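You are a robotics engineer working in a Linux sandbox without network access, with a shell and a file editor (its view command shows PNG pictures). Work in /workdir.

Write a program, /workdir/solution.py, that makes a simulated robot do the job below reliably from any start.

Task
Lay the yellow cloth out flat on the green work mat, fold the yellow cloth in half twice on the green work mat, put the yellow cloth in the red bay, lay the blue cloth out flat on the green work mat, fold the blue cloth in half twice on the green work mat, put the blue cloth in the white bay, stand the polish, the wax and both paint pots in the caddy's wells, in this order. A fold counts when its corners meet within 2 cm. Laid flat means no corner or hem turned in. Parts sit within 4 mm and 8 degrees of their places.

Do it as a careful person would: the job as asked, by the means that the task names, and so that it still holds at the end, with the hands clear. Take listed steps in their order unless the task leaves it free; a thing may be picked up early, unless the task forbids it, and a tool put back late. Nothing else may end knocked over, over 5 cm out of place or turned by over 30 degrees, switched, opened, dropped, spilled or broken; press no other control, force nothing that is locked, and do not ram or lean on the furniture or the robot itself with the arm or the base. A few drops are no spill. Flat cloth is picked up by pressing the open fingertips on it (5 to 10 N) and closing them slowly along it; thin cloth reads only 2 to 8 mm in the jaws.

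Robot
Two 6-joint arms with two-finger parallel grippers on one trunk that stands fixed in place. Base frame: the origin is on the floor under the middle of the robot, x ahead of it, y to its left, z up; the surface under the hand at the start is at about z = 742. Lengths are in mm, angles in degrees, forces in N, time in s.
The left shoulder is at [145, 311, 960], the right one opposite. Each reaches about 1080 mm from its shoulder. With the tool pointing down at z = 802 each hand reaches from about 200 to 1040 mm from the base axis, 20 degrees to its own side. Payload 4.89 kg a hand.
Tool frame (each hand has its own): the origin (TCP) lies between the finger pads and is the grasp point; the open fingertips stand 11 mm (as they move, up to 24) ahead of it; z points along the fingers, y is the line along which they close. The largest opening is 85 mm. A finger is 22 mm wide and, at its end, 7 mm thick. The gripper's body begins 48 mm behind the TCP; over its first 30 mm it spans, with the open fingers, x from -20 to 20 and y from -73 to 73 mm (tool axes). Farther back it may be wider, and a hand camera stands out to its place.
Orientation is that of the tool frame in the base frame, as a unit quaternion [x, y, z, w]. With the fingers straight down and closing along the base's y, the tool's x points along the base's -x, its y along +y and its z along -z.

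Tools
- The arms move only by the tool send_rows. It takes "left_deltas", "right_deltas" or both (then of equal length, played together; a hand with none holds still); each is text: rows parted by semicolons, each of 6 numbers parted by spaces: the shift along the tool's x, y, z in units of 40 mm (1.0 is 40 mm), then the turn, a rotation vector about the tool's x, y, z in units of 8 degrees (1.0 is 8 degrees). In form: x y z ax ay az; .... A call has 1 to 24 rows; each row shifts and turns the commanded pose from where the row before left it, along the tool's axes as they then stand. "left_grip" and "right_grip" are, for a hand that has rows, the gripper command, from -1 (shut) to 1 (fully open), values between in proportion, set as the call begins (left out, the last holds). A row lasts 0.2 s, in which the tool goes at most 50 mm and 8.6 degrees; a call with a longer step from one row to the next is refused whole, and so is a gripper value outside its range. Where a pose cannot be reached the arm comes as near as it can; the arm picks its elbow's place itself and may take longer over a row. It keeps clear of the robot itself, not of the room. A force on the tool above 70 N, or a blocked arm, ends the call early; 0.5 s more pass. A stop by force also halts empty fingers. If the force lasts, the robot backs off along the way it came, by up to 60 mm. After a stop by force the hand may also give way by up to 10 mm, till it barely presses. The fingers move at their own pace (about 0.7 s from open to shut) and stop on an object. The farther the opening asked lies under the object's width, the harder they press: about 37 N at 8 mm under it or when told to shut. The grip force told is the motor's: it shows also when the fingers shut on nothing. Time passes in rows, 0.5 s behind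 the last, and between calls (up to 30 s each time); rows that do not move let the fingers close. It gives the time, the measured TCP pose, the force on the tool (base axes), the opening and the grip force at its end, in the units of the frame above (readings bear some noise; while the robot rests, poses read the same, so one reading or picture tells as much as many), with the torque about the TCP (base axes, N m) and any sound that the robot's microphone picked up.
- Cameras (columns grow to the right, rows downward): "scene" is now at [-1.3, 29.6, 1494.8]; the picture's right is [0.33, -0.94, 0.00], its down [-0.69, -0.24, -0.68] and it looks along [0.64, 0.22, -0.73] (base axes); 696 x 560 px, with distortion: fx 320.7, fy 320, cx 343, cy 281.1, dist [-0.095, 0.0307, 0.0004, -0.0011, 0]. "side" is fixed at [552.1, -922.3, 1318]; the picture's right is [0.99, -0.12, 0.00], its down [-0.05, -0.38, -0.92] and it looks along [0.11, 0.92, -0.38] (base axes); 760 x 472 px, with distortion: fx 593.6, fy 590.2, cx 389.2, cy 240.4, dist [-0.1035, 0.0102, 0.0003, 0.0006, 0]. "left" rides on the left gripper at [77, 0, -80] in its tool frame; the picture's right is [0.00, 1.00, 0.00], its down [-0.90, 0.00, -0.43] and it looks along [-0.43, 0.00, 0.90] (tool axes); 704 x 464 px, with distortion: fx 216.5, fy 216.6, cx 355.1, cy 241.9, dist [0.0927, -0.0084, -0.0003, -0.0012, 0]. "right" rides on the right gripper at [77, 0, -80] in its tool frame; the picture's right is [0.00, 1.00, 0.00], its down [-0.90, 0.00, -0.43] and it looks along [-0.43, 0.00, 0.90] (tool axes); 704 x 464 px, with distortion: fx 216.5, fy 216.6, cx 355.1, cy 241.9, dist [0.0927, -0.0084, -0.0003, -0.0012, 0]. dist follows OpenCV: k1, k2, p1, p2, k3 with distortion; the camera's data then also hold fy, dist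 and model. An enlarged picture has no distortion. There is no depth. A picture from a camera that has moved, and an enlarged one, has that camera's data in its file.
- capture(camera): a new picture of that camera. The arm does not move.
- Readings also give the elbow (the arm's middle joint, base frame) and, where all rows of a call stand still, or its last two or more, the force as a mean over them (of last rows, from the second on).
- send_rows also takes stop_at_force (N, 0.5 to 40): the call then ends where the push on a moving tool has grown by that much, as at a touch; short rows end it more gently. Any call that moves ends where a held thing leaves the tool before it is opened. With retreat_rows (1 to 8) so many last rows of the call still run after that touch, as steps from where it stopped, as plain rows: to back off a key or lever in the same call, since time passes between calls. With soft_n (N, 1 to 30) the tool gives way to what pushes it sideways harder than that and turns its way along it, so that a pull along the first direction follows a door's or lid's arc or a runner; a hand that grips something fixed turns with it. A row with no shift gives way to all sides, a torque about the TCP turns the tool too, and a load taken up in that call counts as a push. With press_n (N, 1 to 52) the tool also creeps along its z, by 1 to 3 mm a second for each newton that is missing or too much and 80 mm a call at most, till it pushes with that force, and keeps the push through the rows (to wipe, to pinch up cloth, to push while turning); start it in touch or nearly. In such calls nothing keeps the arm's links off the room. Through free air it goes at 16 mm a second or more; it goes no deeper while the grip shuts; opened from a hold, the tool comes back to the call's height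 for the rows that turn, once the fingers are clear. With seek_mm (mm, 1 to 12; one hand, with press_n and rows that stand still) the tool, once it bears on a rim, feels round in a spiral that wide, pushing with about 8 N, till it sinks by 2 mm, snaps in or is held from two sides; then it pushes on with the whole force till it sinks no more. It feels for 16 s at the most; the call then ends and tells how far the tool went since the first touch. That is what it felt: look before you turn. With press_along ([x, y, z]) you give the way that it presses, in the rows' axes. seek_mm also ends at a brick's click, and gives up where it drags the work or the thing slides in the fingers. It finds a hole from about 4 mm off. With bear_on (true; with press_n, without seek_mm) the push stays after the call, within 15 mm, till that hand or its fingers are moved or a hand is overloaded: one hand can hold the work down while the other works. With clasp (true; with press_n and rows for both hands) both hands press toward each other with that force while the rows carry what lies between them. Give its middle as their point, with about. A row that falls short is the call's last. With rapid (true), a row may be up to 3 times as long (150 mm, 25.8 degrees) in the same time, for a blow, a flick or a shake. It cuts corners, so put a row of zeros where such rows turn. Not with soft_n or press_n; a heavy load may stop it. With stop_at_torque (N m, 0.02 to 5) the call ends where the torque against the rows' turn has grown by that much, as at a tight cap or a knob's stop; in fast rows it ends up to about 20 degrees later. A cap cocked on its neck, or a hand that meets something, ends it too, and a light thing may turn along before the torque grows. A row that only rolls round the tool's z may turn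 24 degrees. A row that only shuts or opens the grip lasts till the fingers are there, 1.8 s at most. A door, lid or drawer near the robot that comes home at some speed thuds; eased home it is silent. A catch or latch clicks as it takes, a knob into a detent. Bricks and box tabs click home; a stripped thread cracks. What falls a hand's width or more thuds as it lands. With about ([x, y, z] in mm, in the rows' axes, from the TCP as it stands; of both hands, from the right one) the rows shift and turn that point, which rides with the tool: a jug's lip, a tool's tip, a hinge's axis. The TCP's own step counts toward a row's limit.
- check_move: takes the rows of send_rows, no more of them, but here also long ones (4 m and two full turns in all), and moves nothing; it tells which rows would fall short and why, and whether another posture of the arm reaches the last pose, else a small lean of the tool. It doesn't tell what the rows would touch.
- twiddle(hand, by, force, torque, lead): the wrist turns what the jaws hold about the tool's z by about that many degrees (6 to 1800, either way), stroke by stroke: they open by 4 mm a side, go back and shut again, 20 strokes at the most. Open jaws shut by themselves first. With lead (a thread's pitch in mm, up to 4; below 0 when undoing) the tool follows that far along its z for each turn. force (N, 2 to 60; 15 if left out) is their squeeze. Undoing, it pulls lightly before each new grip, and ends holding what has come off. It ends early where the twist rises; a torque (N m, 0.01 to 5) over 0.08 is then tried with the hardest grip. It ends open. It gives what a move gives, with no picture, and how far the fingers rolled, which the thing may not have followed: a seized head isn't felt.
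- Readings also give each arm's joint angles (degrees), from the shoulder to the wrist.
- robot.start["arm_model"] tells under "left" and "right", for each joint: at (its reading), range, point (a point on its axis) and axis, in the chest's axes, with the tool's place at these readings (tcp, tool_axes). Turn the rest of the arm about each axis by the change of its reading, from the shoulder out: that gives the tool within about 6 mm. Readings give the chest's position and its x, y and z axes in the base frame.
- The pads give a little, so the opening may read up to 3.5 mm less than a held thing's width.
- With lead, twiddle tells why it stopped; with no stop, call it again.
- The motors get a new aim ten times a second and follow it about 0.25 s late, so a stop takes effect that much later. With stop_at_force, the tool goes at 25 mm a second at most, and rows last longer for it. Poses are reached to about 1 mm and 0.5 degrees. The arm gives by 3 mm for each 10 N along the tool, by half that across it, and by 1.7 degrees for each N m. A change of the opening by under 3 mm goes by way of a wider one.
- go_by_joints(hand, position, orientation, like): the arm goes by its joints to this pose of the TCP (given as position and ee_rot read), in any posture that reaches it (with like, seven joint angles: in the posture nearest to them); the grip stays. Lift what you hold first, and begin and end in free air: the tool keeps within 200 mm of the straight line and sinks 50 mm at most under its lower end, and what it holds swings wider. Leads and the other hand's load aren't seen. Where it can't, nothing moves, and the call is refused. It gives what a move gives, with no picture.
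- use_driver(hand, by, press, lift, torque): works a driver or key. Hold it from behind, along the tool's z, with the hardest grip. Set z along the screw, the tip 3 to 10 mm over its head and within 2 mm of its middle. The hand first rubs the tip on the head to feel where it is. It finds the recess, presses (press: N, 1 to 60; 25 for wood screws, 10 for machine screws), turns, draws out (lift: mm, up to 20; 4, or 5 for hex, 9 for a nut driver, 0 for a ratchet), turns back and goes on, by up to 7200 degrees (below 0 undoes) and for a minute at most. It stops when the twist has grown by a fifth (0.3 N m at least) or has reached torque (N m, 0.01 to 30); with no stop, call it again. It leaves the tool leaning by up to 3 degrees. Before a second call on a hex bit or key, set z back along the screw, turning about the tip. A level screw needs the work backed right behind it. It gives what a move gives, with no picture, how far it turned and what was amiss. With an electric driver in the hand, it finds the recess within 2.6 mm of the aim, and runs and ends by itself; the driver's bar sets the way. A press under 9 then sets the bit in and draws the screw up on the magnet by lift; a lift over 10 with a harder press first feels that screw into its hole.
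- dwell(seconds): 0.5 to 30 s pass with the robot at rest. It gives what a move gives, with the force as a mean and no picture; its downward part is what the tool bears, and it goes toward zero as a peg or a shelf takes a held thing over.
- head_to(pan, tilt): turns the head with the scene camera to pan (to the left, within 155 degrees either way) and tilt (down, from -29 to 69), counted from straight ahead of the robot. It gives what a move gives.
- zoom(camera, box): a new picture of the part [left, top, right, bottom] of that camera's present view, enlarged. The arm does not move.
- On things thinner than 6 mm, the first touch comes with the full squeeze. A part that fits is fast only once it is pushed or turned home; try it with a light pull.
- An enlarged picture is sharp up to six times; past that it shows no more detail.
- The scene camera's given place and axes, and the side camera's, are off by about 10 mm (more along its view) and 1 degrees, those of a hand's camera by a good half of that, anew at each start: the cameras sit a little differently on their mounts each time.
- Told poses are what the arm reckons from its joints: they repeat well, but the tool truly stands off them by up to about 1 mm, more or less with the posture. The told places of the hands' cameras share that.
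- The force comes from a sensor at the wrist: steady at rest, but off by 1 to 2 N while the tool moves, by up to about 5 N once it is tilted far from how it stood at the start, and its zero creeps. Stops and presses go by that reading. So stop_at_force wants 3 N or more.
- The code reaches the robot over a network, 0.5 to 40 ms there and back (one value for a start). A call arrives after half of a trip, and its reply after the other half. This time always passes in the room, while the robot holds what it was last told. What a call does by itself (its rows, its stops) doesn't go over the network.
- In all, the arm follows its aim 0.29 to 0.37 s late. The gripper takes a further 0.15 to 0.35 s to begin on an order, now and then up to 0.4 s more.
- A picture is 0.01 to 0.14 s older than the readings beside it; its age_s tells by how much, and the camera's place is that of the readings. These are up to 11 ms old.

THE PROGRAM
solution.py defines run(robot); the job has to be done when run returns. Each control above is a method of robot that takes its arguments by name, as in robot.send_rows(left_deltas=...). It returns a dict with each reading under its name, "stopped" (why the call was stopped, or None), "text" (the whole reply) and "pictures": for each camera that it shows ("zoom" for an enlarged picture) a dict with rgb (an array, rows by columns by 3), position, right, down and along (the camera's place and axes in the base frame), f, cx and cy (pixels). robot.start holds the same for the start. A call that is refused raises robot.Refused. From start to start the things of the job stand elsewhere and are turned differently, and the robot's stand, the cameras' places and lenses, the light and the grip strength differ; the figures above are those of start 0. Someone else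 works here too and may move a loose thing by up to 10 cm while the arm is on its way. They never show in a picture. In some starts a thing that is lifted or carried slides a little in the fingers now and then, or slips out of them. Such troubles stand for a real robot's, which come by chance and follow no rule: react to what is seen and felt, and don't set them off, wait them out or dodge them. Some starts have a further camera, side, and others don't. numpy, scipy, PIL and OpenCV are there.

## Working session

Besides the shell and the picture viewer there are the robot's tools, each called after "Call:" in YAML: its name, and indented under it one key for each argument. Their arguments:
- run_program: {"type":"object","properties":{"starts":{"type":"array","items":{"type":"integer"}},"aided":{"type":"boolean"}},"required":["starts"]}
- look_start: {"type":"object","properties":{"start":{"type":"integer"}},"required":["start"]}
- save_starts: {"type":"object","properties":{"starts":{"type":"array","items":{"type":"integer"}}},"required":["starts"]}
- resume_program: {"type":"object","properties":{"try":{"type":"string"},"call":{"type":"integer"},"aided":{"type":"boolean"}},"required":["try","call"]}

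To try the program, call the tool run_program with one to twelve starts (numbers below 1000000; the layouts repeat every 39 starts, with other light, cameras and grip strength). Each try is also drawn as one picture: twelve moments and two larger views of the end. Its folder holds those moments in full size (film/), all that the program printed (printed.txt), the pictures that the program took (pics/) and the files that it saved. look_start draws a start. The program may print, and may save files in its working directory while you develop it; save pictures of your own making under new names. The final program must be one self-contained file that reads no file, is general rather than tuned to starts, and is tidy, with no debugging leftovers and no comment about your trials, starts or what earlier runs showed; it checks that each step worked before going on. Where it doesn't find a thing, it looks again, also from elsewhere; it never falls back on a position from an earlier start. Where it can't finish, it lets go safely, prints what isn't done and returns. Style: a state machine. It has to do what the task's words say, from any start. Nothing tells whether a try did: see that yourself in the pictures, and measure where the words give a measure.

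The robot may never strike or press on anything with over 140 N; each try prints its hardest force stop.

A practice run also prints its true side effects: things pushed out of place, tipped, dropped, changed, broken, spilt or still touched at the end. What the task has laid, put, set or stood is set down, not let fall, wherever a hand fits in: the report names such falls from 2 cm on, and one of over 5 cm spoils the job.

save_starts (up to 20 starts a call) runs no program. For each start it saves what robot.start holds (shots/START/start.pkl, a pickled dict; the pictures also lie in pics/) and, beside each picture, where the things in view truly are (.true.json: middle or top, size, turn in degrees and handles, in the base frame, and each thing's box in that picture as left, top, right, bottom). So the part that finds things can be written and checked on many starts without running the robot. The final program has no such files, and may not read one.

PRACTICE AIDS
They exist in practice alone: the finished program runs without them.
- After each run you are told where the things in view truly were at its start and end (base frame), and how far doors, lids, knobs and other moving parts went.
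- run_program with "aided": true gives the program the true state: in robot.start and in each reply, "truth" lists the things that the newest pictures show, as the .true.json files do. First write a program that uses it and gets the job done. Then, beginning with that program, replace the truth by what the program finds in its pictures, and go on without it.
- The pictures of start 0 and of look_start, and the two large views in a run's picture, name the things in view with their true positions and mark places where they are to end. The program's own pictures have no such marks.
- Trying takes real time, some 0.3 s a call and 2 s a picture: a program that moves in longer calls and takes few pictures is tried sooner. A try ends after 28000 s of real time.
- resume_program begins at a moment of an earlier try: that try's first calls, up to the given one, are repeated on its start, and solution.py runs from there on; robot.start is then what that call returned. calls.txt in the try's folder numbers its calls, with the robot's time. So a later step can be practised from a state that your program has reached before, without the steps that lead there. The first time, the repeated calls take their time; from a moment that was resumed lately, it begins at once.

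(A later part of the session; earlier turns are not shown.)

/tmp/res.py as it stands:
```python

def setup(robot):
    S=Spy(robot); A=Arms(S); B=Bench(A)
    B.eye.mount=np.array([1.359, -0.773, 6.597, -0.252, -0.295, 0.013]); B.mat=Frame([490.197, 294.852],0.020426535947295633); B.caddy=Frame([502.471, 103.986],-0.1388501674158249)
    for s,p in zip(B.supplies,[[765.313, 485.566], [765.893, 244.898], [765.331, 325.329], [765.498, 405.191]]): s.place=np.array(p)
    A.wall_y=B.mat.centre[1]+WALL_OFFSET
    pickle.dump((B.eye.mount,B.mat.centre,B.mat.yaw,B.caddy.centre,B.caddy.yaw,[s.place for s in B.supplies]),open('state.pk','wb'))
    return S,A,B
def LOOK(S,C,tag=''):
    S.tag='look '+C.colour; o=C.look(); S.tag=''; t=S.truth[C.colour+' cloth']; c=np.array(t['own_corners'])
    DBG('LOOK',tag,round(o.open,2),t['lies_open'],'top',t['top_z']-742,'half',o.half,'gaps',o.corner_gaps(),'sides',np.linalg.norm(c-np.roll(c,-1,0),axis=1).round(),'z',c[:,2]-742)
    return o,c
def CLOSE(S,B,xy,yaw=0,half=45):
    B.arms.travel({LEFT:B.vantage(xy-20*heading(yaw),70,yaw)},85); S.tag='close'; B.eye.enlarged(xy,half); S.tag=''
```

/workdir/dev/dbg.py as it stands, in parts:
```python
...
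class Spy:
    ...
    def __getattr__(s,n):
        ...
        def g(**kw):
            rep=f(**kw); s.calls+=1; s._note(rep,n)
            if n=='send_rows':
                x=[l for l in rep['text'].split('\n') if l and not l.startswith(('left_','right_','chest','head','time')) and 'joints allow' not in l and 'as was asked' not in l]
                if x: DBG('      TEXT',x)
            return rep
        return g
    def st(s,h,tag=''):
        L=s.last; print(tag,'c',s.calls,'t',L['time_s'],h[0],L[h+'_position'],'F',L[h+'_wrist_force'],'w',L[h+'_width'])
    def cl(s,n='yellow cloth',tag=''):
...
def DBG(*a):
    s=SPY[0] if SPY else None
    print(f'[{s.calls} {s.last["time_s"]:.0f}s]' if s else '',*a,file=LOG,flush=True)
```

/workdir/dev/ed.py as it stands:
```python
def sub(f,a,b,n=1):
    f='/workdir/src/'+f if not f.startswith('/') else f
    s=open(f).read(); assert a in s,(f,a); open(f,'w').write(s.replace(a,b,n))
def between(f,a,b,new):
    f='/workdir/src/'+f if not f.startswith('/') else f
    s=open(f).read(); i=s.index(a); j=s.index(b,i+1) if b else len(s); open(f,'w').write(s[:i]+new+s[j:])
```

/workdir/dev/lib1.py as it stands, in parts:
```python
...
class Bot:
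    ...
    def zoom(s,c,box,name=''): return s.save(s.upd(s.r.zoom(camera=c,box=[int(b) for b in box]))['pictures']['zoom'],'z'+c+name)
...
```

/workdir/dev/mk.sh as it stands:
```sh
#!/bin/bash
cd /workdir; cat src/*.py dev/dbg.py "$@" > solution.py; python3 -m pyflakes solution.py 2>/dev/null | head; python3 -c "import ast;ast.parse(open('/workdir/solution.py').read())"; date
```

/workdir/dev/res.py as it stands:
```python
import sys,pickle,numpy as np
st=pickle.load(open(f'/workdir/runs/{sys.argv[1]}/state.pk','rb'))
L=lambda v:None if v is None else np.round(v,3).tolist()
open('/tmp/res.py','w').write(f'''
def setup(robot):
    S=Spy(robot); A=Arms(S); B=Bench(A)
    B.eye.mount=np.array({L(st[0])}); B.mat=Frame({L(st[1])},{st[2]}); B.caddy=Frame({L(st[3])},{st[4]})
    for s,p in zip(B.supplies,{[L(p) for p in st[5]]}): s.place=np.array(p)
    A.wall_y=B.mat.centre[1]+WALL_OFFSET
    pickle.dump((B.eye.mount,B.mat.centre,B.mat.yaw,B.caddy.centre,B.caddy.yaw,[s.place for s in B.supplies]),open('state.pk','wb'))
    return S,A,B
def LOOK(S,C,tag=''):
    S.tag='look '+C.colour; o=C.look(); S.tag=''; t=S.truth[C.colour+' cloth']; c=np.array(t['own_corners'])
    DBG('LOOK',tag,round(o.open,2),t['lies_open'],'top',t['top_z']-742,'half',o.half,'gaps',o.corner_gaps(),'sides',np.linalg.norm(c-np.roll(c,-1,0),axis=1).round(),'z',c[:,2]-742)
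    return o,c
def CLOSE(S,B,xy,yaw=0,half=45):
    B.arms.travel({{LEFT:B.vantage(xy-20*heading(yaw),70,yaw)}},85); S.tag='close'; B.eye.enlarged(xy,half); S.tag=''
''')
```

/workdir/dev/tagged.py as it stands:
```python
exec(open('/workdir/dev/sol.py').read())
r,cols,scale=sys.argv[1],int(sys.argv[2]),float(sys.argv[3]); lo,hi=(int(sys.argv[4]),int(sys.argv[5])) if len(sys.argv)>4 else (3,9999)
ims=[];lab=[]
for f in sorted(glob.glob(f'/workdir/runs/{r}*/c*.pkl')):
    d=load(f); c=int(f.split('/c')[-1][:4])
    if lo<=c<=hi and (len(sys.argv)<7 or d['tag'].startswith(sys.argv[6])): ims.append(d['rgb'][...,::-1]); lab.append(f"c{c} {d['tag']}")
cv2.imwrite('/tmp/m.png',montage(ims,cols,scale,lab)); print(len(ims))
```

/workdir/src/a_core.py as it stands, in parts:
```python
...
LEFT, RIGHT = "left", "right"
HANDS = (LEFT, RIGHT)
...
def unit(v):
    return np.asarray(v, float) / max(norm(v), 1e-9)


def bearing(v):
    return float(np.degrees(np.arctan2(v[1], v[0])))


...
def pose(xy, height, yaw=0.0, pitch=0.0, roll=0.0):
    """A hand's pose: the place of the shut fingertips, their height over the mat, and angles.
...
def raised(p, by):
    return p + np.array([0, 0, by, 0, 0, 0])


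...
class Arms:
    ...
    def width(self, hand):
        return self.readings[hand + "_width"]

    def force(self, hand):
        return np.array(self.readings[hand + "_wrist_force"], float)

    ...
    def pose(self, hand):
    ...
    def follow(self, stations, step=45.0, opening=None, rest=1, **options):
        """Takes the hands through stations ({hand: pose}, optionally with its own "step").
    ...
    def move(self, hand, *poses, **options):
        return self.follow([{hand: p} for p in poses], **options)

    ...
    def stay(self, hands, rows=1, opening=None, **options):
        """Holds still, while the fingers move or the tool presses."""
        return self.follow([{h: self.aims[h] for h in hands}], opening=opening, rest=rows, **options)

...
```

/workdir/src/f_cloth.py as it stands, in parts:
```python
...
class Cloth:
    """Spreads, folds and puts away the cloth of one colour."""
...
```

View /tmp/m.png

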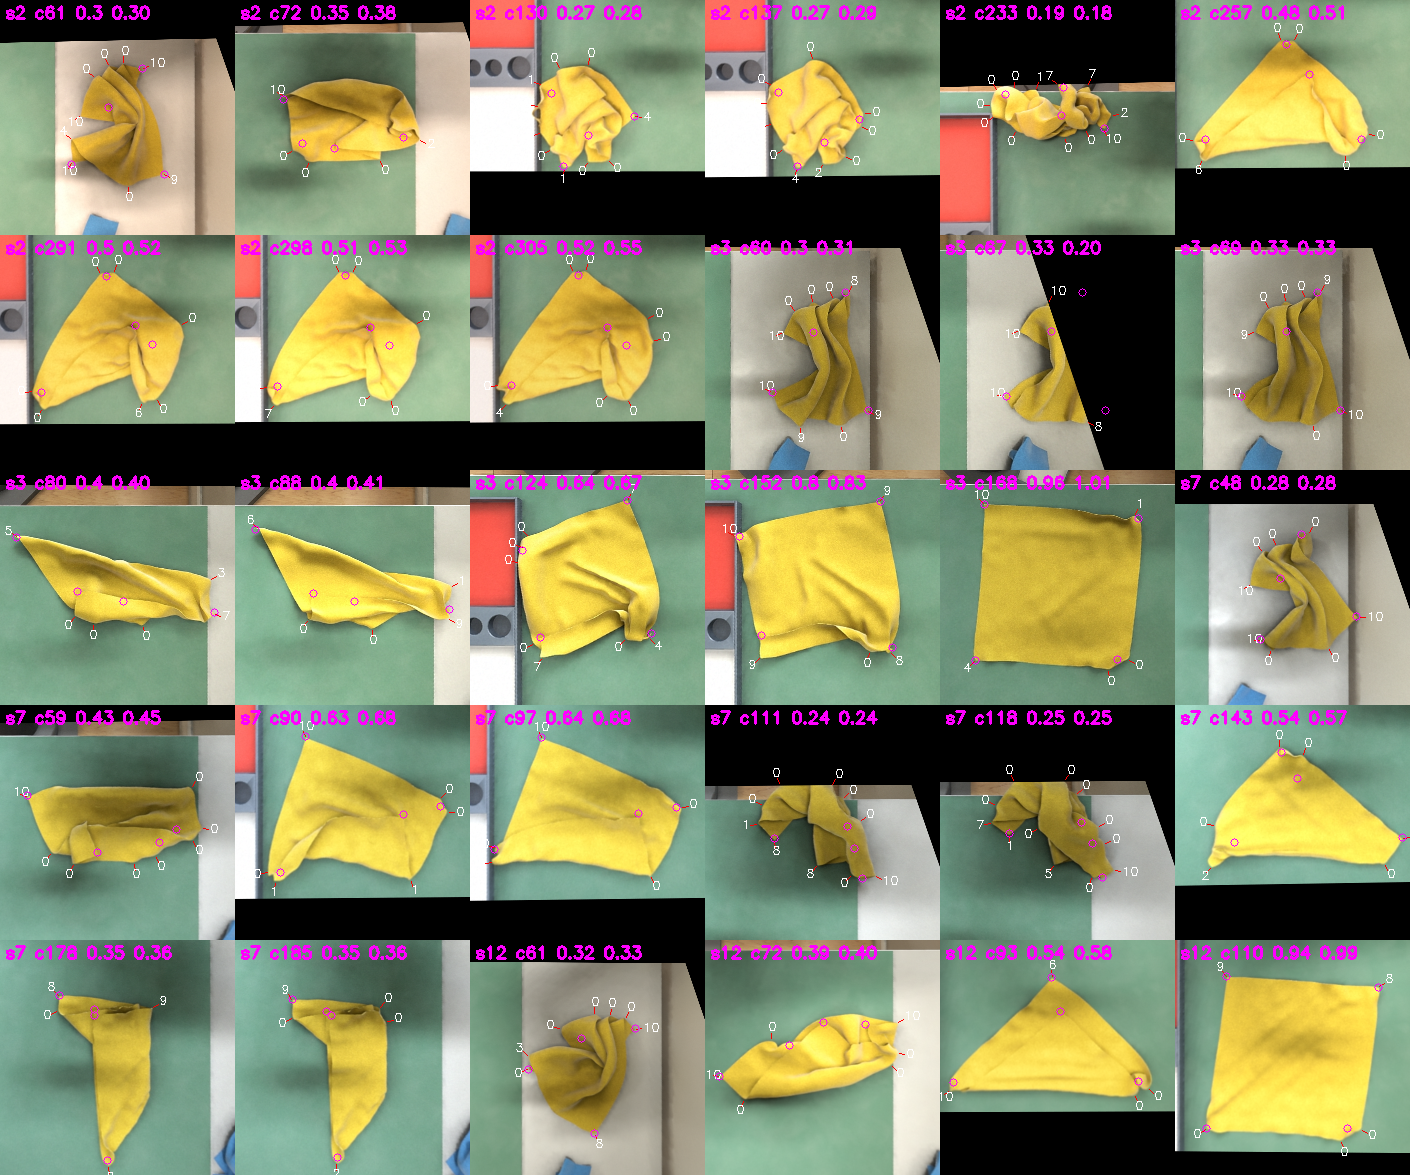

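```bash
cd /workdir && cat >> dev/dbg.py <<'E'
def TIPS(S,tag,hand='left',box=(280,205,430,345)):
    S.tag='t '+tag; S.zoom(camera=hand,box=list(box)); S.tag=''
def OC(S,col='yellow'):
    return np.array(S.truth[col+' cloth']['own_corners'])-[0,0,742]
E
cat > dev/e10.py <<'E'
def press(A,hands,force=7.0):
    for _ in range(8):
        miss={h:force-A.force(h)[2] for h in hands}
        if max(abs(m) for m in miss.values())<1.8: break
        A.follow([{h:raised(A.aims[h],-0.3*miss[h]) for h in hands}],rest=2)
def run(robot):
    S,A,B=setup(robot); C=Cloth(B,'yellow')
    c=OC(S); ctr=c[:,:2].mean(0)
    tests=[(-60,70,28,1),(0,70,20,1),(60,70,14,1),(60,0,28,4),(0,0,20,4),(-60,0,14,3),(-60,-70,10,1)]
    for dx,dy,op,n in tests:
        p=pose(ctr+[dx,dy],0,0)
        A.move(LEFT,raised(p,40),opening=op); A.move(LEFT,raised(p,8),raised(p,0.5),step=8,rest=2)
        f0=A.force(LEFT)[2]; press(A,[LEFT]); a=(A.pose(LEFT)[2].round(1),A.aims[LEFT][2].round(1),A.force(LEFT)[2])
        for w in np.linspace(op,0,n+1)[1:]: A.stay([LEFT],2,opening=w)
        DBG(op,n,f0,a,'shut',A.width(LEFT),A.force(LEFT),A.pose(LEFT)[2].round(1)); TIPS(S,f'{op} {n} shut')
        A.stay([LEFT],3,opening=op); TIPS(S,'open')
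        A.move(LEFT,raised(p,25)); TIPS(S,'up',box=(280,180,430,320)); DBG(OC(S).ravel(),S.truth['yellow cloth']['lies_open'])
    LOOK(S,C)
E
python3 dev/res.py 013_start12; dev/mk.sh /tmp/res.py dev/e10.py
```

```text
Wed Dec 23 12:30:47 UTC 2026
```

Call:
resume_program:
  try: "013_start12"
  call: 110
  aided: true

```text
start 12: the program crashed; ended at 326 s after 84 calls; force stops 1, the hardest at 70 N; side effects: pk yellow cloth is still touched; picture: runs/016_start12/film.png
truly, at the start (base frame, mm): yellow cloth middle [425.0, 711.0, 754.0], its own corners [[379.0, 789.0, 741.0], [395.0, 702.0, 741.0], [444.0, 616.0, 741.0], [548.0, 722.0, 744.0]], 32% lying open; green work mat top [490.0, 295.0, 742.0], turned -90.0 degrees; red bay top [389.0, 103.0, 746.0], turned -90.0 degrees; blue cloth middle [694.0, 679.0, 755.0], its own corners [[597.0, 716.0, 749.0], [680.0, 655.0, 741.0], [820.0, 611.0, 741.0], [679.0, 782.0, 745.0]], 38% lying open; white bay top [617.0, 103.0, 746.0], turned -90.0 degrees; polish bottle middle [427.0, 443.0, 786.0], turned 62.0 degrees; wax tin middle [425.0, 355.0, 760.0], turned 136.0 degrees; paint pot middle [649.0, 417.0, 762.0], turned -49.0 degrees; paint pot middle [522.0, 295.0, 762.0], turned -166.0 degrees; polishing caddy middle [503.0, 103.0, 752.0], turned -90.0 degrees; instruction sheet middle [385.0, -150.0, 750.0], its own corners [[273.0, -87.0, 750.0], [288.0, -235.0, 750.0], [497.0, -213.0, 750.0], [482.0, -66.0, 750.0]], 100% lying open
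truly, at the end (base frame, mm): yellow cloth middle [529.0, 366.0, 745.0], its own corners [[634.0, 232.0, 743.0], [641.0, 445.0, 751.0], [416.0, 498.0, 745.0], [403.0, 263.0, 743.0]], 86% lying open; green work mat top [490.0, 295.0, 742.0], turned -90.0 degrees; red bay top [389.0, 103.0, 746.0], turned -90.0 degrees; blue cloth middle [694.0, 679.0, 755.0], its own corners [[597.0, 716.0, 749.0], [680.0, 655.0, 741.0], [820.0, 611.0, 741.0], [679.0, 782.0, 745.0]], 38% lying open; white bay top [617.0, 103.0, 746.0], turned -90.0 degrees; polish bottle middle [765.0, 485.0, 784.0], turned 62.0 degrees; wax tin middle [766.0, 245.0, 758.0], turned 136.0 degrees; paint pot middle [766.0, 405.0, 760.0], turned -49.0 degrees; paint pot middle [766.0, 325.0, 760.0], turned -166.0 degrees; polishing caddy middle [503.0, 103.0, 752.0], turned -90.0 degrees; instruction sheet middle [385.0, -150.0, 750.0], its own corners [[273.0, -87.0, 750.0], [288.0, -235.0, 750.0], [497.0, -213.0, 750.0], [482.0, -66.0, 750.0]], 100% lying open
Traceback (most recent call last):
  File "solution.py", line 1027, in run
    f0=A.force(LEFT)[2]; press(A,[LEFT]); a=(A.pose(LEFT)[2].round(1),A.aims[LEFT][2].round(1),A.force(LEFT)[2])
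                         ~~~~~^^^^^^^^^^
  File "solution.py", line 1019, in press
    A.follow([{h:raised(A.aims[h],-0.3*miss[h]) for h in hands}],rest=2)
    ~~~~~~~~^^^^^^^^^^^^^^^^^^^^^^^^^^^^^^^^^^^^^^^^^^^^^^^^^^^^^^^^^^^^
  File "solution.py", line 190, in follow
    raise (Slipped if "left the tool" in why else Setback)(why)
<run_path>.Setback: stopped in row 3 (left hand): the force on the tool passed its limit at 70 N (the readings are from after the stop); the commanded pose is now the measured one
```

```bash
cd /workdir; cat runs/016*/log.txt; python3 dev/tagged.py 016 6 0.36 3 999 "t "
```

```text
[12 224s] 28 1 0.6 (np.float64(4.0), np.float64(4.0), np.float64(-0.3)) shut 0.0 [-1.4  0.7 -0.7] 4.0
[17 227s] [636. 227.   1. 636. 454.  10. 409. 502.   3. 392. 260.   1.] 0.93
[28 250s] 20 1 2.2 (np.float64(2.2), np.float64(2.9), np.float64(-0.1)) shut 0.0 [ 0.2 -0.4 -0.5] 2.2
[33 253s] [636. 227.   1. 636. 454.  10. 408. 502.   3. 392. 260.   1.] 0.93
[38 260s] 14 1 11.4 (np.float64(1.6), np.float64(-0.4), np.float64(6.4)) shut 0.0 [0.2 0.9 5.8] 1.3
[43 264s] [636. 227.   1. 636. 455.  10. 409. 502.   3. 392. 260.   1.] 0.93
[50 274s] 28 4 1.3 (np.float64(1.0), np.float64(-1.2), np.float64(5.6)) shut 1.7 [-1.8  0.6  8.2] 1.3
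[55 277s] [633. 233.   1. 641. 445.   9. 416. 496.   3. 403. 263.   1.] 0.86
[69 309s] 20 4 -1.0 (np.float64(3.0), np.float64(2.9), np.float64(-1.1)) shut 0.0 [-0.3  0.4  0.1] 3.0
[74 312s] [634. 232.   1. 641. 445.   9. 415. 497.   2. 403. 263.   1.] 0.86
[84 326s]       TEXT ['stops so far: 1, the hardest at 70 N', 'stopped in row 3 (left hand): the force on the tool passed its limit at 70 N (the readings are from after the stop); the commanded pose is now the measured one']
15
```

View /tmp/m.png

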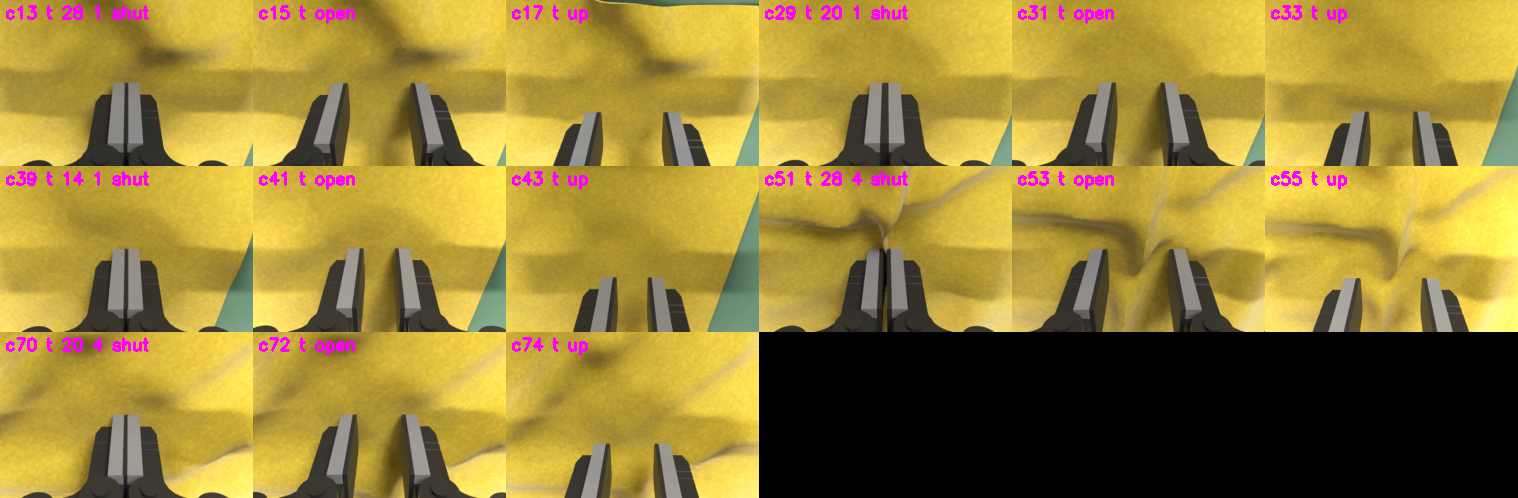

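```bash
cd /workdir && sed -n '111,124p;184,196p' runs/016*/calls.txt | cut -c1-330; cat runs/016*/printed.txt | head -5 | cut -c1-300
```

```text
111 206.2 s capture
112 208.9 s send_rows
113 211.8 s send_rows
114 213.0 s send_rows
115 214.2 s send_rows
116 216.3 s send_rows
117 217.5 s send_rows
118 218.8 s send_rows
119 220.2 s send_rows
120 221.4 s send_rows
121 222.6 s send_rows
122 224.2 s send_rows
123 224.3 s zoom
124 226.1 s send_rows
184 312.3 s zoom
185 313.5 s send_rows
186 315.7 s send_rows
187 316.9 s send_rows
188 318.2 s send_rows
189 319.4 s send_rows
190 320.6 s send_rows
191 321.9 s send_rows
192 323.1 s send_rows
193 324.5 s send_rows
194 325.8 s send_rows
Traceback (most recent call last):
```

```bash
cd /workdir && python3 - <<'E'
exec(open('dev/ed.py').read())
sub('/workdir/dev/dbg.py',"""            if n=='send_rows':
""","""            if n=='send_rows':
                o={k:v for k,v in kw.items() if 'deltas' not in k}
                for h in HANDS:
                    if h+'_deltas' in kw:
                        r=np.array([x.split() for x in kw[h+'_deltas'].split(';')],float)
                        print(s.calls,rep['time_s'],h[0],len(r),r[:,:3].sum(0)*40,o,'->',np.array(rep[h+'_position'])-[0,0,766],'F',rep[h+'_wrist_force'],'w',rep[h+'_width'],(rep['stopped'] or '')[:60],file=TRACE,flush=True)
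""")
sub('/workdir/dev/dbg.py',"SPY=[]","SPY=[]; TRACE=open('trace.txt','w')")
E
cat > dev/e10.py <<'E'
def run(robot):
    S,A,B=setup(robot); C=Cloth(B,'yellow')
    c=OC(S); ctr=c[:,:2].mean(0)
    for xy in (ctr+[-170,0],ctr+[-60,70]):
        p=pose(xy,0,0)
        A.move(LEFT,raised(p,40),opening=28); A.move(LEFT,raised(p,8),raised(p,3),step=8,rest=2)
        for k in range(7):
            r=S.send_rows(left_deltas='0 0 0.025 0 0 0; 0 0 0 0 0 0; 0 0 0 0 0 0')
            if k in (0,6): DBG(r['text'])
        A.readings.update(r); A.aims[LEFT]=raised(p,-4); A.move(LEFT,raised(p,40))
E
dev/mk.sh /tmp/res.py dev/e10.py
```

```text
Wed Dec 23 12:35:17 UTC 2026
```

Call:
resume_program:
  try: "013_start12"
  call: 110
  aided: true

```text
start 12: the program ran to its end; ended at 236 s after 21 calls; force stops 1, the hardest at 70 N; side effects: none; picture: runs/017_start12/film.png
truly, at the start (base frame, mm): yellow cloth middle [425.0, 711.0, 754.0], its own corners [[379.0, 789.0, 741.0], [395.0, 702.0, 741.0], [444.0, 616.0, 741.0], [548.0, 722.0, 744.0]], 32% lying open; green work mat top [490.0, 295.0, 742.0], turned -90.0 degrees; red bay top [389.0, 103.0, 746.0], turned -90.0 degrees; blue cloth middle [694.0, 679.0, 755.0], its own corners [[597.0, 716.0, 749.0], [680.0, 655.0, 741.0], [820.0, 611.0, 741.0], [679.0, 782.0, 745.0]], 38% lying open; white bay top [617.0, 103.0, 746.0], turned -90.0 degrees; polish bottle middle [427.0, 443.0, 786.0], turned 62.0 degrees; wax tin middle [425.0, 355.0, 760.0], turned 136.0 degrees; paint pot middle [649.0, 417.0, 762.0], turned -49.0 degrees; paint pot middle [522.0, 295.0, 762.0], turned -166.0 degrees; polishing caddy middle [503.0, 103.0, 752.0], turned -90.0 degrees; instruction sheet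 middle [385.0, -150.0, 750.0], its own corners [[273.0, -87.0, 750.0], [288.0, -235.0, 750.0], [497.0, -213.0, 750.0], [482.0, -66.0, 750.0]], 100% lying open
truly, at the end (base frame, mm): yellow cloth middle [522.0, 366.0, 744.0], its own corners [[636.0, 227.0, 743.0], [636.0, 455.0, 752.0], [407.0, 502.0, 745.0], [392.0, 260.0, 743.0]], 93% lying open; green work mat top [490.0, 295.0, 742.0], turned -90.0 degrees; red bay top [389.0, 103.0, 746.0], turned -90.0 degrees; blue cloth middle [694.0, 679.0, 755.0], its own corners [[597.0, 716.0, 749.0], [680.0, 655.0, 741.0], [820.0, 611.0, 741.0], [679.0, 782.0, 745.0]], 38% lying open; white bay top [617.0, 103.0, 746.0], turned -90.0 degrees; polish bottle middle [765.0, 485.0, 784.0], turned 62.0 degrees; wax tin middle [766.0, 245.0, 758.0], turned 136.0 degrees; paint pot middle [766.0, 405.0, 760.0], turned -49.0 degrees; paint pot middle [766.0, 325.0, 760.0], turned -166.0 degrees; polishing caddy middle [503.0, 103.0, 752.0], turned -90.0 degrees; instruction sheet middle [385.0, -150.0, 750.0], its own corners [[273.0, -87.0, 750.0], [288.0, -235.0, 750.0], [497.0, -213.0, 750.0], [482.0, -66.0, 750.0]], 100% lying open
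```

```bash
cd /workdir; cat runs/017*/trace.txt; head -30 runs/017*/log.txt | cut -c1-300 | grep -v "^right\|chest"
```

```text
2 208.9 l 10 [151.8 -33.5 360.2] {'left_grip': -0.3411764705882353} -> [349.3 360.4  39.9] F [-0.1, -0.1, 0.0] w 27.5 
3 210.9 l 7 [ 0.  0. 37.] {} -> [349.4 360.4   2.6] F [-0.3, 0.2, 0.1] w 27.5 
4 212.1 l 3 [0. 0. 1.] {} -> [349.4 360.4   1.7] F [-0.5, 0.1, 0.3] w 27.5 
5 213.4 l 3 [0. 0. 1.] {} -> [349.4 360.4   0.5] F [0.1, -0.2, 0.3] w 27.5 
6 214.6 l 3 [0. 0. 1.] {} -> [349.3 360.4  -0.1] F [-1.0, -0.2, 0.7] w 27.5 
7 215.8 l 3 [0. 0. 1.] {} -> [349.3 360.4  -0.2] F [-1.5, -0.1, 2.8] w 27.5 
8 217.1 l 3 [0. 0. 1.] {} -> [349.3 360.4  -0.2] F [-1.7, -0.4, 6.2] w 27.5 
9 218.3 l 3 [0. 0. 1.] {} -> [349.4 360.4  -0.2] F [-2.0, -0.4, 9.9] w 27.5 
10 219.5 l 3 [0. 0. 1.] {} -> [349.4 360.3  -0.3] F [-2.7, -1.0, 13.1] w 27.9 
11 221.4 l 2 [  0.   0. -44.] {} -> [350.5 360.   39.8] F [-0.5, -0.3, -0.6] w 27.5 
12 223.7 l 4 [-110.   70.    0.] {'left_grip': -0.3411764705882353} -> [459.6 430.3  39.4] F [-0.7, 0.5, -0.9] w 27.5 
13 225.7 l 7 [ 0.  0. 37.] {} -> [459.1 430.1   3.1] F [-0.1, -0.2, -0.4] w 27.5 
14 227.0 l 3 [0. 0. 1.] {} -> [459.3 430.3   2.2] F [-0.4, -0.3, -0.8] w 27.5 
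15 228.2 l 3 [0. 0. 1.] {} -> [459.2 430.    0.9] F [-0.6, 0.9, 0.3] w 27.5 
16 229.6 l 3 [0. 0. 1.] {} -> [459.2 430.    0.7] F [-0.2, -0.3, 2.6] w 27.5 
17 230.8 l 3 [0. 0. 1.] {} -> [459.2 430.    0.6] F [-10.7, -2.7, 37.0] w 27.5 
18 232.5 l 3 [0. 0. 1.] {} -> [459.6 430.5   0.7] F [-1.3, 1.3, 9.0] w 27.9 stopped in row 3 (left hand): the force on the tool passed i
19 233.9 l 3 [0. 0. 1.] {} -> [459.3 430.5   1.1] F [0.7, 0.9, 1.1] w 27.5 
20 235.3 l 3 [0. 0. 1.] {} -> [458.9 430.4   1.2] F [-1.4, -0.8, 0.9] w 27.5 
21 236.3 l 2 [  0.   0. -44.] {} -> [459.2 431.1  42.5] F [-0.2, 0.4, -0.9] w 27.5 
[4 212s] time_s: 212.1
left_position: [349.4, 360.4, 767.7]
left_ee_rot: [-0.003, 1.0, 0.001, 0.003]
left_wrist_force: [-0.5, 0.1, 0.3]
left_mean force: [-0.55, 0.2, 0.01]
left_moment: [0.0, -0.05, 0.01]
left_width: 27.5
left_grip_force: 0.1
left_joint angles: [-15.3, 5.9, 0.0, 156.5, 162.7, 90.0, -15.0]
left_elbow: [104.0, 425.0, 1383.0]
left joints allow a turn about the tool's z of: [160.0, -190.0]
head pan, tilt: [30.5, 53.8]
[10 220s] time_s: 219.5
left_position: [349.4, 360.3, 765.7]
left_ee_rot: [-0.003, 1.0, 0.001, 0.002]
left_wrist_force: [-2.7, -1.0, 13.1]
left_mean force: [-2.5, -1.0, 13.0]
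left_moment: [0.04, 0.08, 0.01]
left_width: 27.9
```

```bash
cd /workdir && cat > dev/e10.py <<'E'
def pinch2(A,p,op,n,F=7,h=LEFT):
    A.move(h,raised(p,40),opening=op); A.move(h,raised(p,4),step=12,rest=0)
    A.stay([h],5,press_n=F)
    for w in np.linspace(op,0,n+1)[1:]: A.stay([h],2,opening=w,press_n=F)
def run(robot):
    S,A,B=setup(robot); C=Cloth(B,'yellow')
    def corner(i):
        c=OC(S)[:,:2]; return c[i],unit(c[(i+1)%4]-c[i]),unit(c[i-1]-c[i])
    def t1(): q,a,b=corner(2); d=unit(a+b); return q+24*d,bearing(d),28,3
    def t2(): q,a,b=corner(3); return q+8*a+20*b,bearing(a),28,1
    def t3(): q,a,b=corner(0); d=unit(a+b); return q+8*d,bearing(d)-90,28,3
    def t4(): q,a,b=corner(2); return q+120*b+4*a,bearing(b),28,3
    def t5(): q,a,b=corner(2); return q+120*a+8*b,bearing(b),22,3
    for k,t in enumerate((t1,t2,t3,t4,t5)):
        xy,yaw,op,n=t(); p=pose(xy,0,yaw); pinch2(A,p,op,n); TIPS(S,f'{k+1} shut'); w=A.width(LEFT)
        A.move(LEFT,raised(p,30),step=10); TIPS(S,'lift'); DBG(k+1,w,A.width(LEFT),OC(S).ravel())
        A.move(LEFT,raised(p,5),step=10); A.stay([LEFT],3,opening=op)
        A.move(LEFT,raised(p,25),opening=70); TIPS(S,'up',box=(280,180,430,320)); DBG(OC(S).ravel(),S.truth['yellow cloth']['lies_open'])
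    LOOK(S,C)
E
dev/mk.sh /tmp/res.py dev/e10.py
```

```text
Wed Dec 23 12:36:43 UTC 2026
```

Call:
resume_program:
  try: "013_start12"
  call: 110
  aided: true

```text
start 12: the program ran to its end; ended at 297 s after 66 calls; force stops 0; side effects: none; picture: runs/018_start12/film.png
truly, at the start (base frame, mm): yellow cloth middle [425.0, 711.0, 754.0], its own corners [[379.0, 789.0, 741.0], [395.0, 702.0, 741.0], [444.0, 616.0, 741.0], [548.0, 722.0, 744.0]], 32% lying open; green work mat top [490.0, 295.0, 742.0], turned -90.0 degrees; red bay top [389.0, 103.0, 746.0], turned -90.0 degrees; blue cloth middle [694.0, 679.0, 755.0], its own corners [[597.0, 716.0, 749.0], [680.0, 655.0, 741.0], [820.0, 611.0, 741.0], [679.0, 782.0, 745.0]], 38% lying open; white bay top [617.0, 103.0, 746.0], turned -90.0 degrees; polish bottle middle [427.0, 443.0, 786.0], turned 62.0 degrees; wax tin middle [425.0, 355.0, 760.0], turned 136.0 degrees; paint pot middle [649.0, 417.0, 762.0], turned -49.0 degrees; paint pot middle [522.0, 295.0, 762.0], turned -166.0 degrees; polishing caddy middle [503.0, 103.0, 752.0], turned -90.0 degrees; instruction sheet middle [385.0, -150.0, 750.0], its own corners [[273.0, -87.0, 750.0], [288.0, -235.0, 750.0], [497.0, -213.0, 750.0], [482.0, -66.0, 750.0]], 100% lying open
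truly, at the end (base frame, mm): yellow cloth middle [523.0, 365.0, 744.0], its own corners [[641.0, 225.0, 743.0], [628.0, 457.0, 752.0], [409.0, 502.0, 749.0], [393.0, 257.0, 743.0]], 92% lying open; green work mat top [490.0, 295.0, 742.0], turned -90.0 degrees; red bay top [389.0, 103.0, 746.0], turned -90.0 degrees; blue cloth middle [694.0, 679.0, 755.0], its own corners [[597.0, 716.0, 749.0], [680.0, 655.0, 741.0], [820.0, 611.0, 741.0], [679.0, 782.0, 745.0]], 38% lying open; white bay top [617.0, 103.0, 746.0], turned -90.0 degrees; polish bottle middle [765.0, 485.0, 784.0], turned 62.0 degrees; wax tin middle [766.0, 245.0, 758.0], turned 136.0 degrees; paint pot middle [766.0, 405.0, 760.0], turned -49.0 degrees; paint pot middle [766.0, 325.0, 760.0], turned -166.0 degrees; instruction sheet middle [385.0, -150.0, 750.0], its own corners [[273.0, -87.0, 750.0], [288.0, -235.0, 750.0], [497.0, -213.0, 750.0], [482.0, -66.0, 750.0]], 100% lying open; polishing caddy middle [503.0, 103.0, 752.0], turned -90.0 degrees
```

```bash
cd /workdir; grep press runs/018*/trace.txt | sed "s/\[0. 0. 0.\]//; s/'left_grip'/g/" | cut -c1-140; cat runs/018*/log.txt;  python3 dev/tagged.py 018 6 0.36 3 999 
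```

```text
4 211.9 l 5  {'press_n': 7} -> [423.8 484.6   1.2] F [-0.8, -0.6, 0.4] w 27.9 
5 213.4 l 2  {'press_n': 7, g: -0.5607843137254902} -> [423.8 484.6   1.9] F [1.3, 0.6, 1.7] w 17.7 
6 214.6 l 2  {'press_n': 7, g: -0.7803921568627451} -> [423.3 484.4   2. ] F [-0.9, -0.9, 0.6] w 7.5 
7 216.0 l 2  {'press_n': 7, g: -1.0} -> [423.5 484.3   1.6] F [-0.5, 0.1, 0.3] w 2.0 
17 228.2 l 5  {'press_n': 7} -> [401.4 282.    0.8] F [0.6, 1.5, 3.9] w 27.9 
18 230.2 l 2  {'press_n': 7, g: -1.0} -> [400.8 281.5   2.3] F [0.9, -0.6, 1.7] w 9.5 
28 241.6 l 5  {'press_n': 7} -> [629.8 232.4   0.9] F [-1.8, 0.2, 6.9] w 28.6 
29 243.0 l 2  {'press_n': 7, g: -0.5607843137254902} -> [629.5 233.    1.5] F [-0.4, 1.6, 7.5] w 18.7 
30 245.1 l 2  {'press_n': 7, g: -0.7803921568627451} -> [630.4 232.3   1.6] F [0.6, -1.9, 6.9] w 8.8 
31 250.9 l 2  {'press_n': 7, g: -1.0} -> [629.8 232.9   1.2] F [-2.3, -0.3, 7.0] w 0.0 
41 262.5 l 5  {'press_n': 7} -> [522.6 465.    1.1] F [0.4, 0.0, 2.8] w 27.9 
42 263.9 l 2  {'press_n': 7, g: -0.5607843137254902} -> [522.8 464.7   1.6] F [-0.4, 0.4, 1.8] w 18.0 
43 265.4 l 2  {'press_n': 7, g: -0.7803921568627451} -> [522.9 464.7   1.5] F [-8.8, -3.0, 29.0] w 8.8 
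44 271.2 l 2  {'press_n': 7, g: -1.0} -> [522.7 464.6   1.6] F [0.6, -0.1, 1.8] w 2.0 
54 282.9 l 5  {'press_n': 7} -> [413.1 382.6   2.2] F [-1.4, -0.1, 0.0] w 20.1 
55 285.1 l 2  {'press_n': 7, g: -0.6549019607843136} -> [414.1 382.8   2. ] F [0.3, 1.1, 0.5] w 15.0 
56 286.9 l 2  {'press_n': 7, g: -0.8274509803921568} -> [414.2 382.8   2.1] F [1.4, 0.9, 0.3] w 6.8 
57 288.3 l 2  {'press_n': 7, g: -1.0} -> [413.7 382.7   2.3] F [-0.4, 0.2, 0.7] w 0.0 
[10 218s] 1 2.0 2.0 [634. 228.   1. 628. 459.   9. 408. 505.  39. 392. 262.   1.]
[14 222s] [635. 228.   1. 629. 459.  10. 404. 505.   9. 392. 262.   1.] 0.92
[21 232s] 2 9.5 9.5 [635. 227.   1. 628. 459.   9. 396. 498.   7. 392. 278.  25.]
[25 236s] [635. 227.   1. 628. 459.   9. 396. 499.   7. 391. 252.   1.] 0.94
[34 252s] 3 0.0 0.0 [642. 221.   1. 634. 451.  10. 404. 488.   7. 397. 246.   1.]
[38 257s] [646. 217.   1. 634. 451.  10. 404. 488.   7. 397. 246.   1.] 0.94
[47 273s] 4 2.0 2.0 [643. 225.   1. 624. 458.   9. 431. 504.   2. 397. 253.   1.]
[51 278s] [643. 225.   1. 628. 457.  10. 416. 503.   7. 397. 253.   1.] 0.91
[60 290s] 5 0.0 0.0 [643. 225.   1. 628. 457.  10. 407. 499.   7. 396. 253.   1.]
[64 294s] [641. 225.   1. 628. 457.  10. 409. 502.   7. 393. 257.   1.] 0.92
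[66 297s] LOOK  0.96 0.92 top 13.0 half [131.4 126.2] gaps [14.   2.7 32.   1.5] sides [233. 224. 246. 250.] z [ 1. 10.  7.  1.]
16
```

View /tmp/m.png

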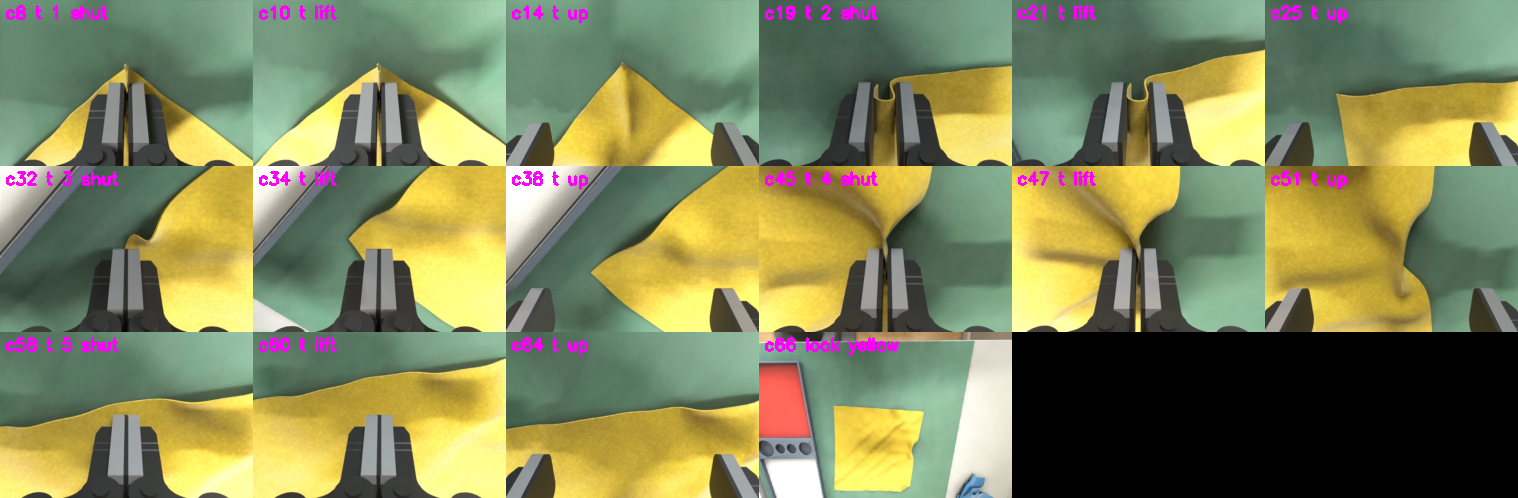

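```bash
cd /workdir && sed -i "s/'F',rep\[h+'_wrist_force'\],/'F',rep[h+'_wrist_force'],'m',rep.get(h+'_mean force',[0,0,'-'])[2],/" dev/dbg.py && cat > dev/e10.py <<'E'
def run(robot):
    S,A,B=setup(robot); C=Cloth(B,'yellow')
    c=OC(S); ctr=c[:,:2].mean(0)
    def go(dz,n=1,**k):
        r=S.send_rows(left_deltas='; '.join([f'0 0 {dz/40} 0 0 0']+['0 0 0 0 0 0']*(n-1)),**k); A.readings.update(r); return r
    def start(xy):
        p=pose(xy,0,0); A.aims[LEFT]=A.pose(LEFT)
        A.move(LEFT,raised(A.aims[LEFT],15),raised(p,20),raised(p,4),opening=28,rest=2); print('---',file=TRACE)
    start(ctr+[-60,70]); go(5,stop_at_force=3); go(0,3)
    for k in range(5):
        if go(0.4,2)['stopped'] or go(0,3)['stopped']: break
    start(ctr+[0,70]); go(5,stop_at_force=3)
    for F in (3,3,5,5,7,7): go(0,4,press_n=F)
    start(ctr+[-30,0]); go(5,stop_at_force=3); go(1.8)
    for k in range(3): go(0,4,soft_n=8)
    start(ctr+[60,70]); go(5,stop_at_force=3)
    for k in range(5):
        if go(0.6,3)['stopped']: break
    go(-20)
E
dev/mk.sh /tmp/res.py dev/e10.py
```

```text
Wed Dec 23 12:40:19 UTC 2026
```

Call:
resume_program:
  try: "013_start12"
  call: 110
  aided: true

```text
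start 12: the program ran to its end; ended at 255 s after 36 calls; force stops 1, the hardest at 70 N; side effects: none; picture: runs/019_start12/film.png
truly, at the start (base frame, mm): yellow cloth middle [425.0, 711.0, 754.0], its own corners [[379.0, 789.0, 741.0], [395.0, 702.0, 741.0], [444.0, 616.0, 741.0], [548.0, 722.0, 744.0]], 32% lying open; green work mat top [490.0, 295.0, 742.0], turned -90.0 degrees; red bay top [389.0, 103.0, 746.0], turned -90.0 degrees; blue cloth middle [694.0, 679.0, 755.0], its own corners [[597.0, 716.0, 749.0], [680.0, 655.0, 741.0], [820.0, 611.0, 741.0], [679.0, 782.0, 745.0]], 38% lying open; white bay top [617.0, 103.0, 746.0], turned -90.0 degrees; polish bottle middle [427.0, 443.0, 786.0], turned 62.0 degrees; wax tin middle [425.0, 355.0, 760.0], turned 136.0 degrees; paint pot middle [649.0, 417.0, 762.0], turned -49.0 degrees; paint pot middle [522.0, 295.0, 762.0], turned -166.0 degrees; polishing caddy middle [503.0, 103.0, 752.0], turned -90.0 degrees; instruction sheet middle [385.0, -150.0, 750.0], its own corners [[273.0, -87.0, 750.0], [288.0, -235.0, 750.0], [497.0, -213.0, 750.0], [482.0, -66.0, 750.0]], 100% lying open
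truly, at the end (base frame, mm): yellow cloth middle [521.0, 366.0, 744.0], its own corners [[635.0, 227.0, 743.0], [634.0, 455.0, 752.0], [405.0, 501.0, 744.0], [392.0, 260.0, 743.0]], 93% lying open; green work mat top [490.0, 295.0, 742.0], turned -90.0 degrees; red bay top [389.0, 103.0, 746.0], turned -90.0 degrees; blue cloth middle [694.0, 679.0, 755.0], its own corners [[597.0, 716.0, 749.0], [680.0, 655.0, 741.0], [820.0, 611.0, 741.0], [679.0, 782.0, 745.0]], 38% lying open; white bay top [617.0, 103.0, 746.0], turned -90.0 degrees; polish bottle middle [765.0, 485.0, 784.0], turned 62.0 degrees; wax tin middle [766.0, 245.0, 758.0], turned 136.0 degrees; paint pot middle [766.0, 405.0, 760.0], turned -49.0 degrees; paint pot middle [766.0, 325.0, 760.0], turned -166.0 degrees; instruction sheet middle [385.0, -150.0, 750.0], its own corners [[273.0, -87.0, 750.0], [288.0, -235.0, 750.0], [497.0, -213.0, 750.0], [482.0, -66.0, 750.0]], 100% lying open; polishing caddy middle [503.0, 103.0, 752.0], turned -90.0 degrees
```

```bash
cd /workdir; cat runs/019*/trace.txt | sed "s/\[0. 0. 0.\]//; s/'left_grip'/g/" | cut -c1-140
```

```text
2 209.5 l 13 [ 41.9  36.7 396.2] {g: -0.3411764705882353} -> [459.2 430.3   3.4] F [-0.4, 0.7, -0.2] m -0.4 w 27.5 
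---
3 210.6 l 1 [0. 0. 5.] {'stop_at_force': 3} -> [459.2 430.3   0.9] F [-0.1, -0.1, -0.1] m - w 27.5 stopped in row 1 (left hand): the force o
4 211.8 l 3  {} -> [459.3 430.4   0.9] F [-0.8, -0.1, 1.3] m 1.25 w 27.9 
5 212.8 l 2 [0.  0.  0.4] {} -> [459.3 430.4   0.9] F [-0.8, -0.2, 1.3] m - w 27.9 
6 214.0 l 3  {} -> [459.3 430.4   0.9] F [-0.8, -0.2, 1.2] m 1.21 w 27.9 
7 215.9 l 2 [0.  0.  0.4] {} -> [459.  430.3   1.2] F [0.9, 0.3, 0.8] m - w 27.5 
8 217.2 l 3  {} -> [458.5 430.5   0.9] F [-0.5, -0.9, -0.1] m 8.09 w 28.6 
9 218.2 l 2 [0.  0.  0.4] {} -> [458.4 430.5   0.9] F [-1.1, -0.2, -0.5] m - w 28.6 
10 219.4 l 3  {} -> [458.3 430.3   1.3] F [-2.5, -0.1, 0.6] m 10.82 w 27.9 
11 220.4 l 2 [0.  0.  0.4] {} -> [459.  430.5   1. ] F [1.1, 1.4, -0.4] m - w 27.5 
12 221.7 l 3  {} -> [459.2 430.5   0.8] F [-8.6, -0.3, 34.4] m 11.41 w 27.5 
13 222.7 l 2 [0.  0.  0.4] {} -> [458.2 430.2   1.2] F [-3.1, -1.0, -0.3] m - w 28.6 
14 224.4 l 3  {} -> [459.4 430.9   0.8] F [-0.9, 0.0, 7.2] m 12.78 w 27.9 stopped in row 3 (left hand): the force on the tool passed i
15 227.1 l 6 [-58.9   0.3  -3.1] {g: -0.3411764705882353} -> [518.3 431.7   5.1] F [-0.5, -0.4, -0.8] m -0.65 w 27.5 
---
16 228.2 l 1 [0. 0. 5.] {'stop_at_force': 3} -> [518.2 431.7   1. ] F [0.1, 1.0, 0.2] m - w 27.9 stopped in row 1 (left hand): the force on 
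17 229.7 l 4  {'press_n': 3} -> [518.1 431.7   0.9] F [0.0, 0.3, 1.5] m 3.2 w 27.9 
18 231.1 l 4  {'press_n': 3} -> [518.3 431.7   0.8] F [-5.6, -0.7, 18.3] m 3.56 w 27.5 
19 232.5 l 4  {'press_n': 5} -> [517.8 431.5   1. ] F [0.4, 0.6, 0.1] m 5.09 w 27.5 
20 234.0 l 4  {'press_n': 5} -> [518.3 431.9   0.9] F [-0.9, 0.9, 3.9] m 4.85 w 27.9 
21 235.4 l 4  {'press_n': 7} -> [518.3 431.8   0.8] F [-5.1, -0.9, 17.8] m 6.93 w 27.5 
22 236.8 l 4  {'press_n': 7} -> [518.  431.7   0.9] F [-0.1, -0.3, 1.9] m 7.08 w 27.9 
23 238.6 l 6 [ 29.4 -70.4  -3.1] {g: -0.3411764705882353} -> [488.5 360.9   1.9] F [-0.3, 0.2, -0.8] m -0.65 w 27.5 
---
24 239.7 l 1 [0. 0. 5.] {'stop_at_force': 3} -> [488.8 361.1   1. ] F [-0.5, 0.6, 1.0] m - w 27.9 stopped in row 1 (left hand): the force on
25 240.5 l 1 [0.  0.  1.8] {} -> [488.7 361.    0.9] F [0.3, 0.5, 3.0] m - w 27.9 
26 241.9 l 4  {'soft_n': 8} -> [488.4 360.9   1. ] F [0.5, 0.1, 0.4] m 6.55 w 27.9 
27 243.3 l 4  {'soft_n': 8} -> [488.4 360.8   0.9] F [1.0, -0.2, -1.2] m 4.2 w 27.5 
28 244.8 l 4  {'soft_n': 8} -> [488.  360.9   1.2] F [0.3, 0.3, 0.9] m 3.96 w 27.9 
29 246.8 l 7 [-90.4  70.4  -2.9] {g: -0.3411764705882353} -> [578.6 431.9   2.8] F [0.1, -0.1, -0.3] m -0.56 w 27.5 
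---
30 247.9 l 1 [0. 0. 5.] {'stop_at_force': 3} -> [578.8 431.9   1.1] F [-0.2, 0.1, 1.2] m - w 27.5 stopped in row 1 (left hand): the force on
31 249.1 l 3 [0.  0.  0.6] {} -> [578.9 431.9   1. ] F [-0.9, 0.5, 1.7] m 2.32 w 27.5 
32 250.3 l 3 [0.  0.  0.6] {} -> [578.9 431.9   1. ] F [-0.6, 0.0, 2.0] m 1.83 w 27.5 
33 251.5 l 3 [0.  0.  0.6] {} -> [578.9 432.    1. ] F [-1.2, 0.8, 4.6] m 4.62 w 27.9 
34 252.8 l 3 [0.  0.  0.6] {} -> [578.9 432.    1. ] F [-0.9, 0.6, 4.7] m 4.73 w 27.9 
35 254.0 l 3 [0.  0.  0.6] {} -> [578.9 432.    0.9] F [-1.6, 0.6, 7.5] m 7.4 w 27.9 
36 254.8 l 1 [  0.   0. -20.] {} -> [578.5 431.9  18. ] F [-0.9, 0.9, -1.5] m - w 27.5 
```

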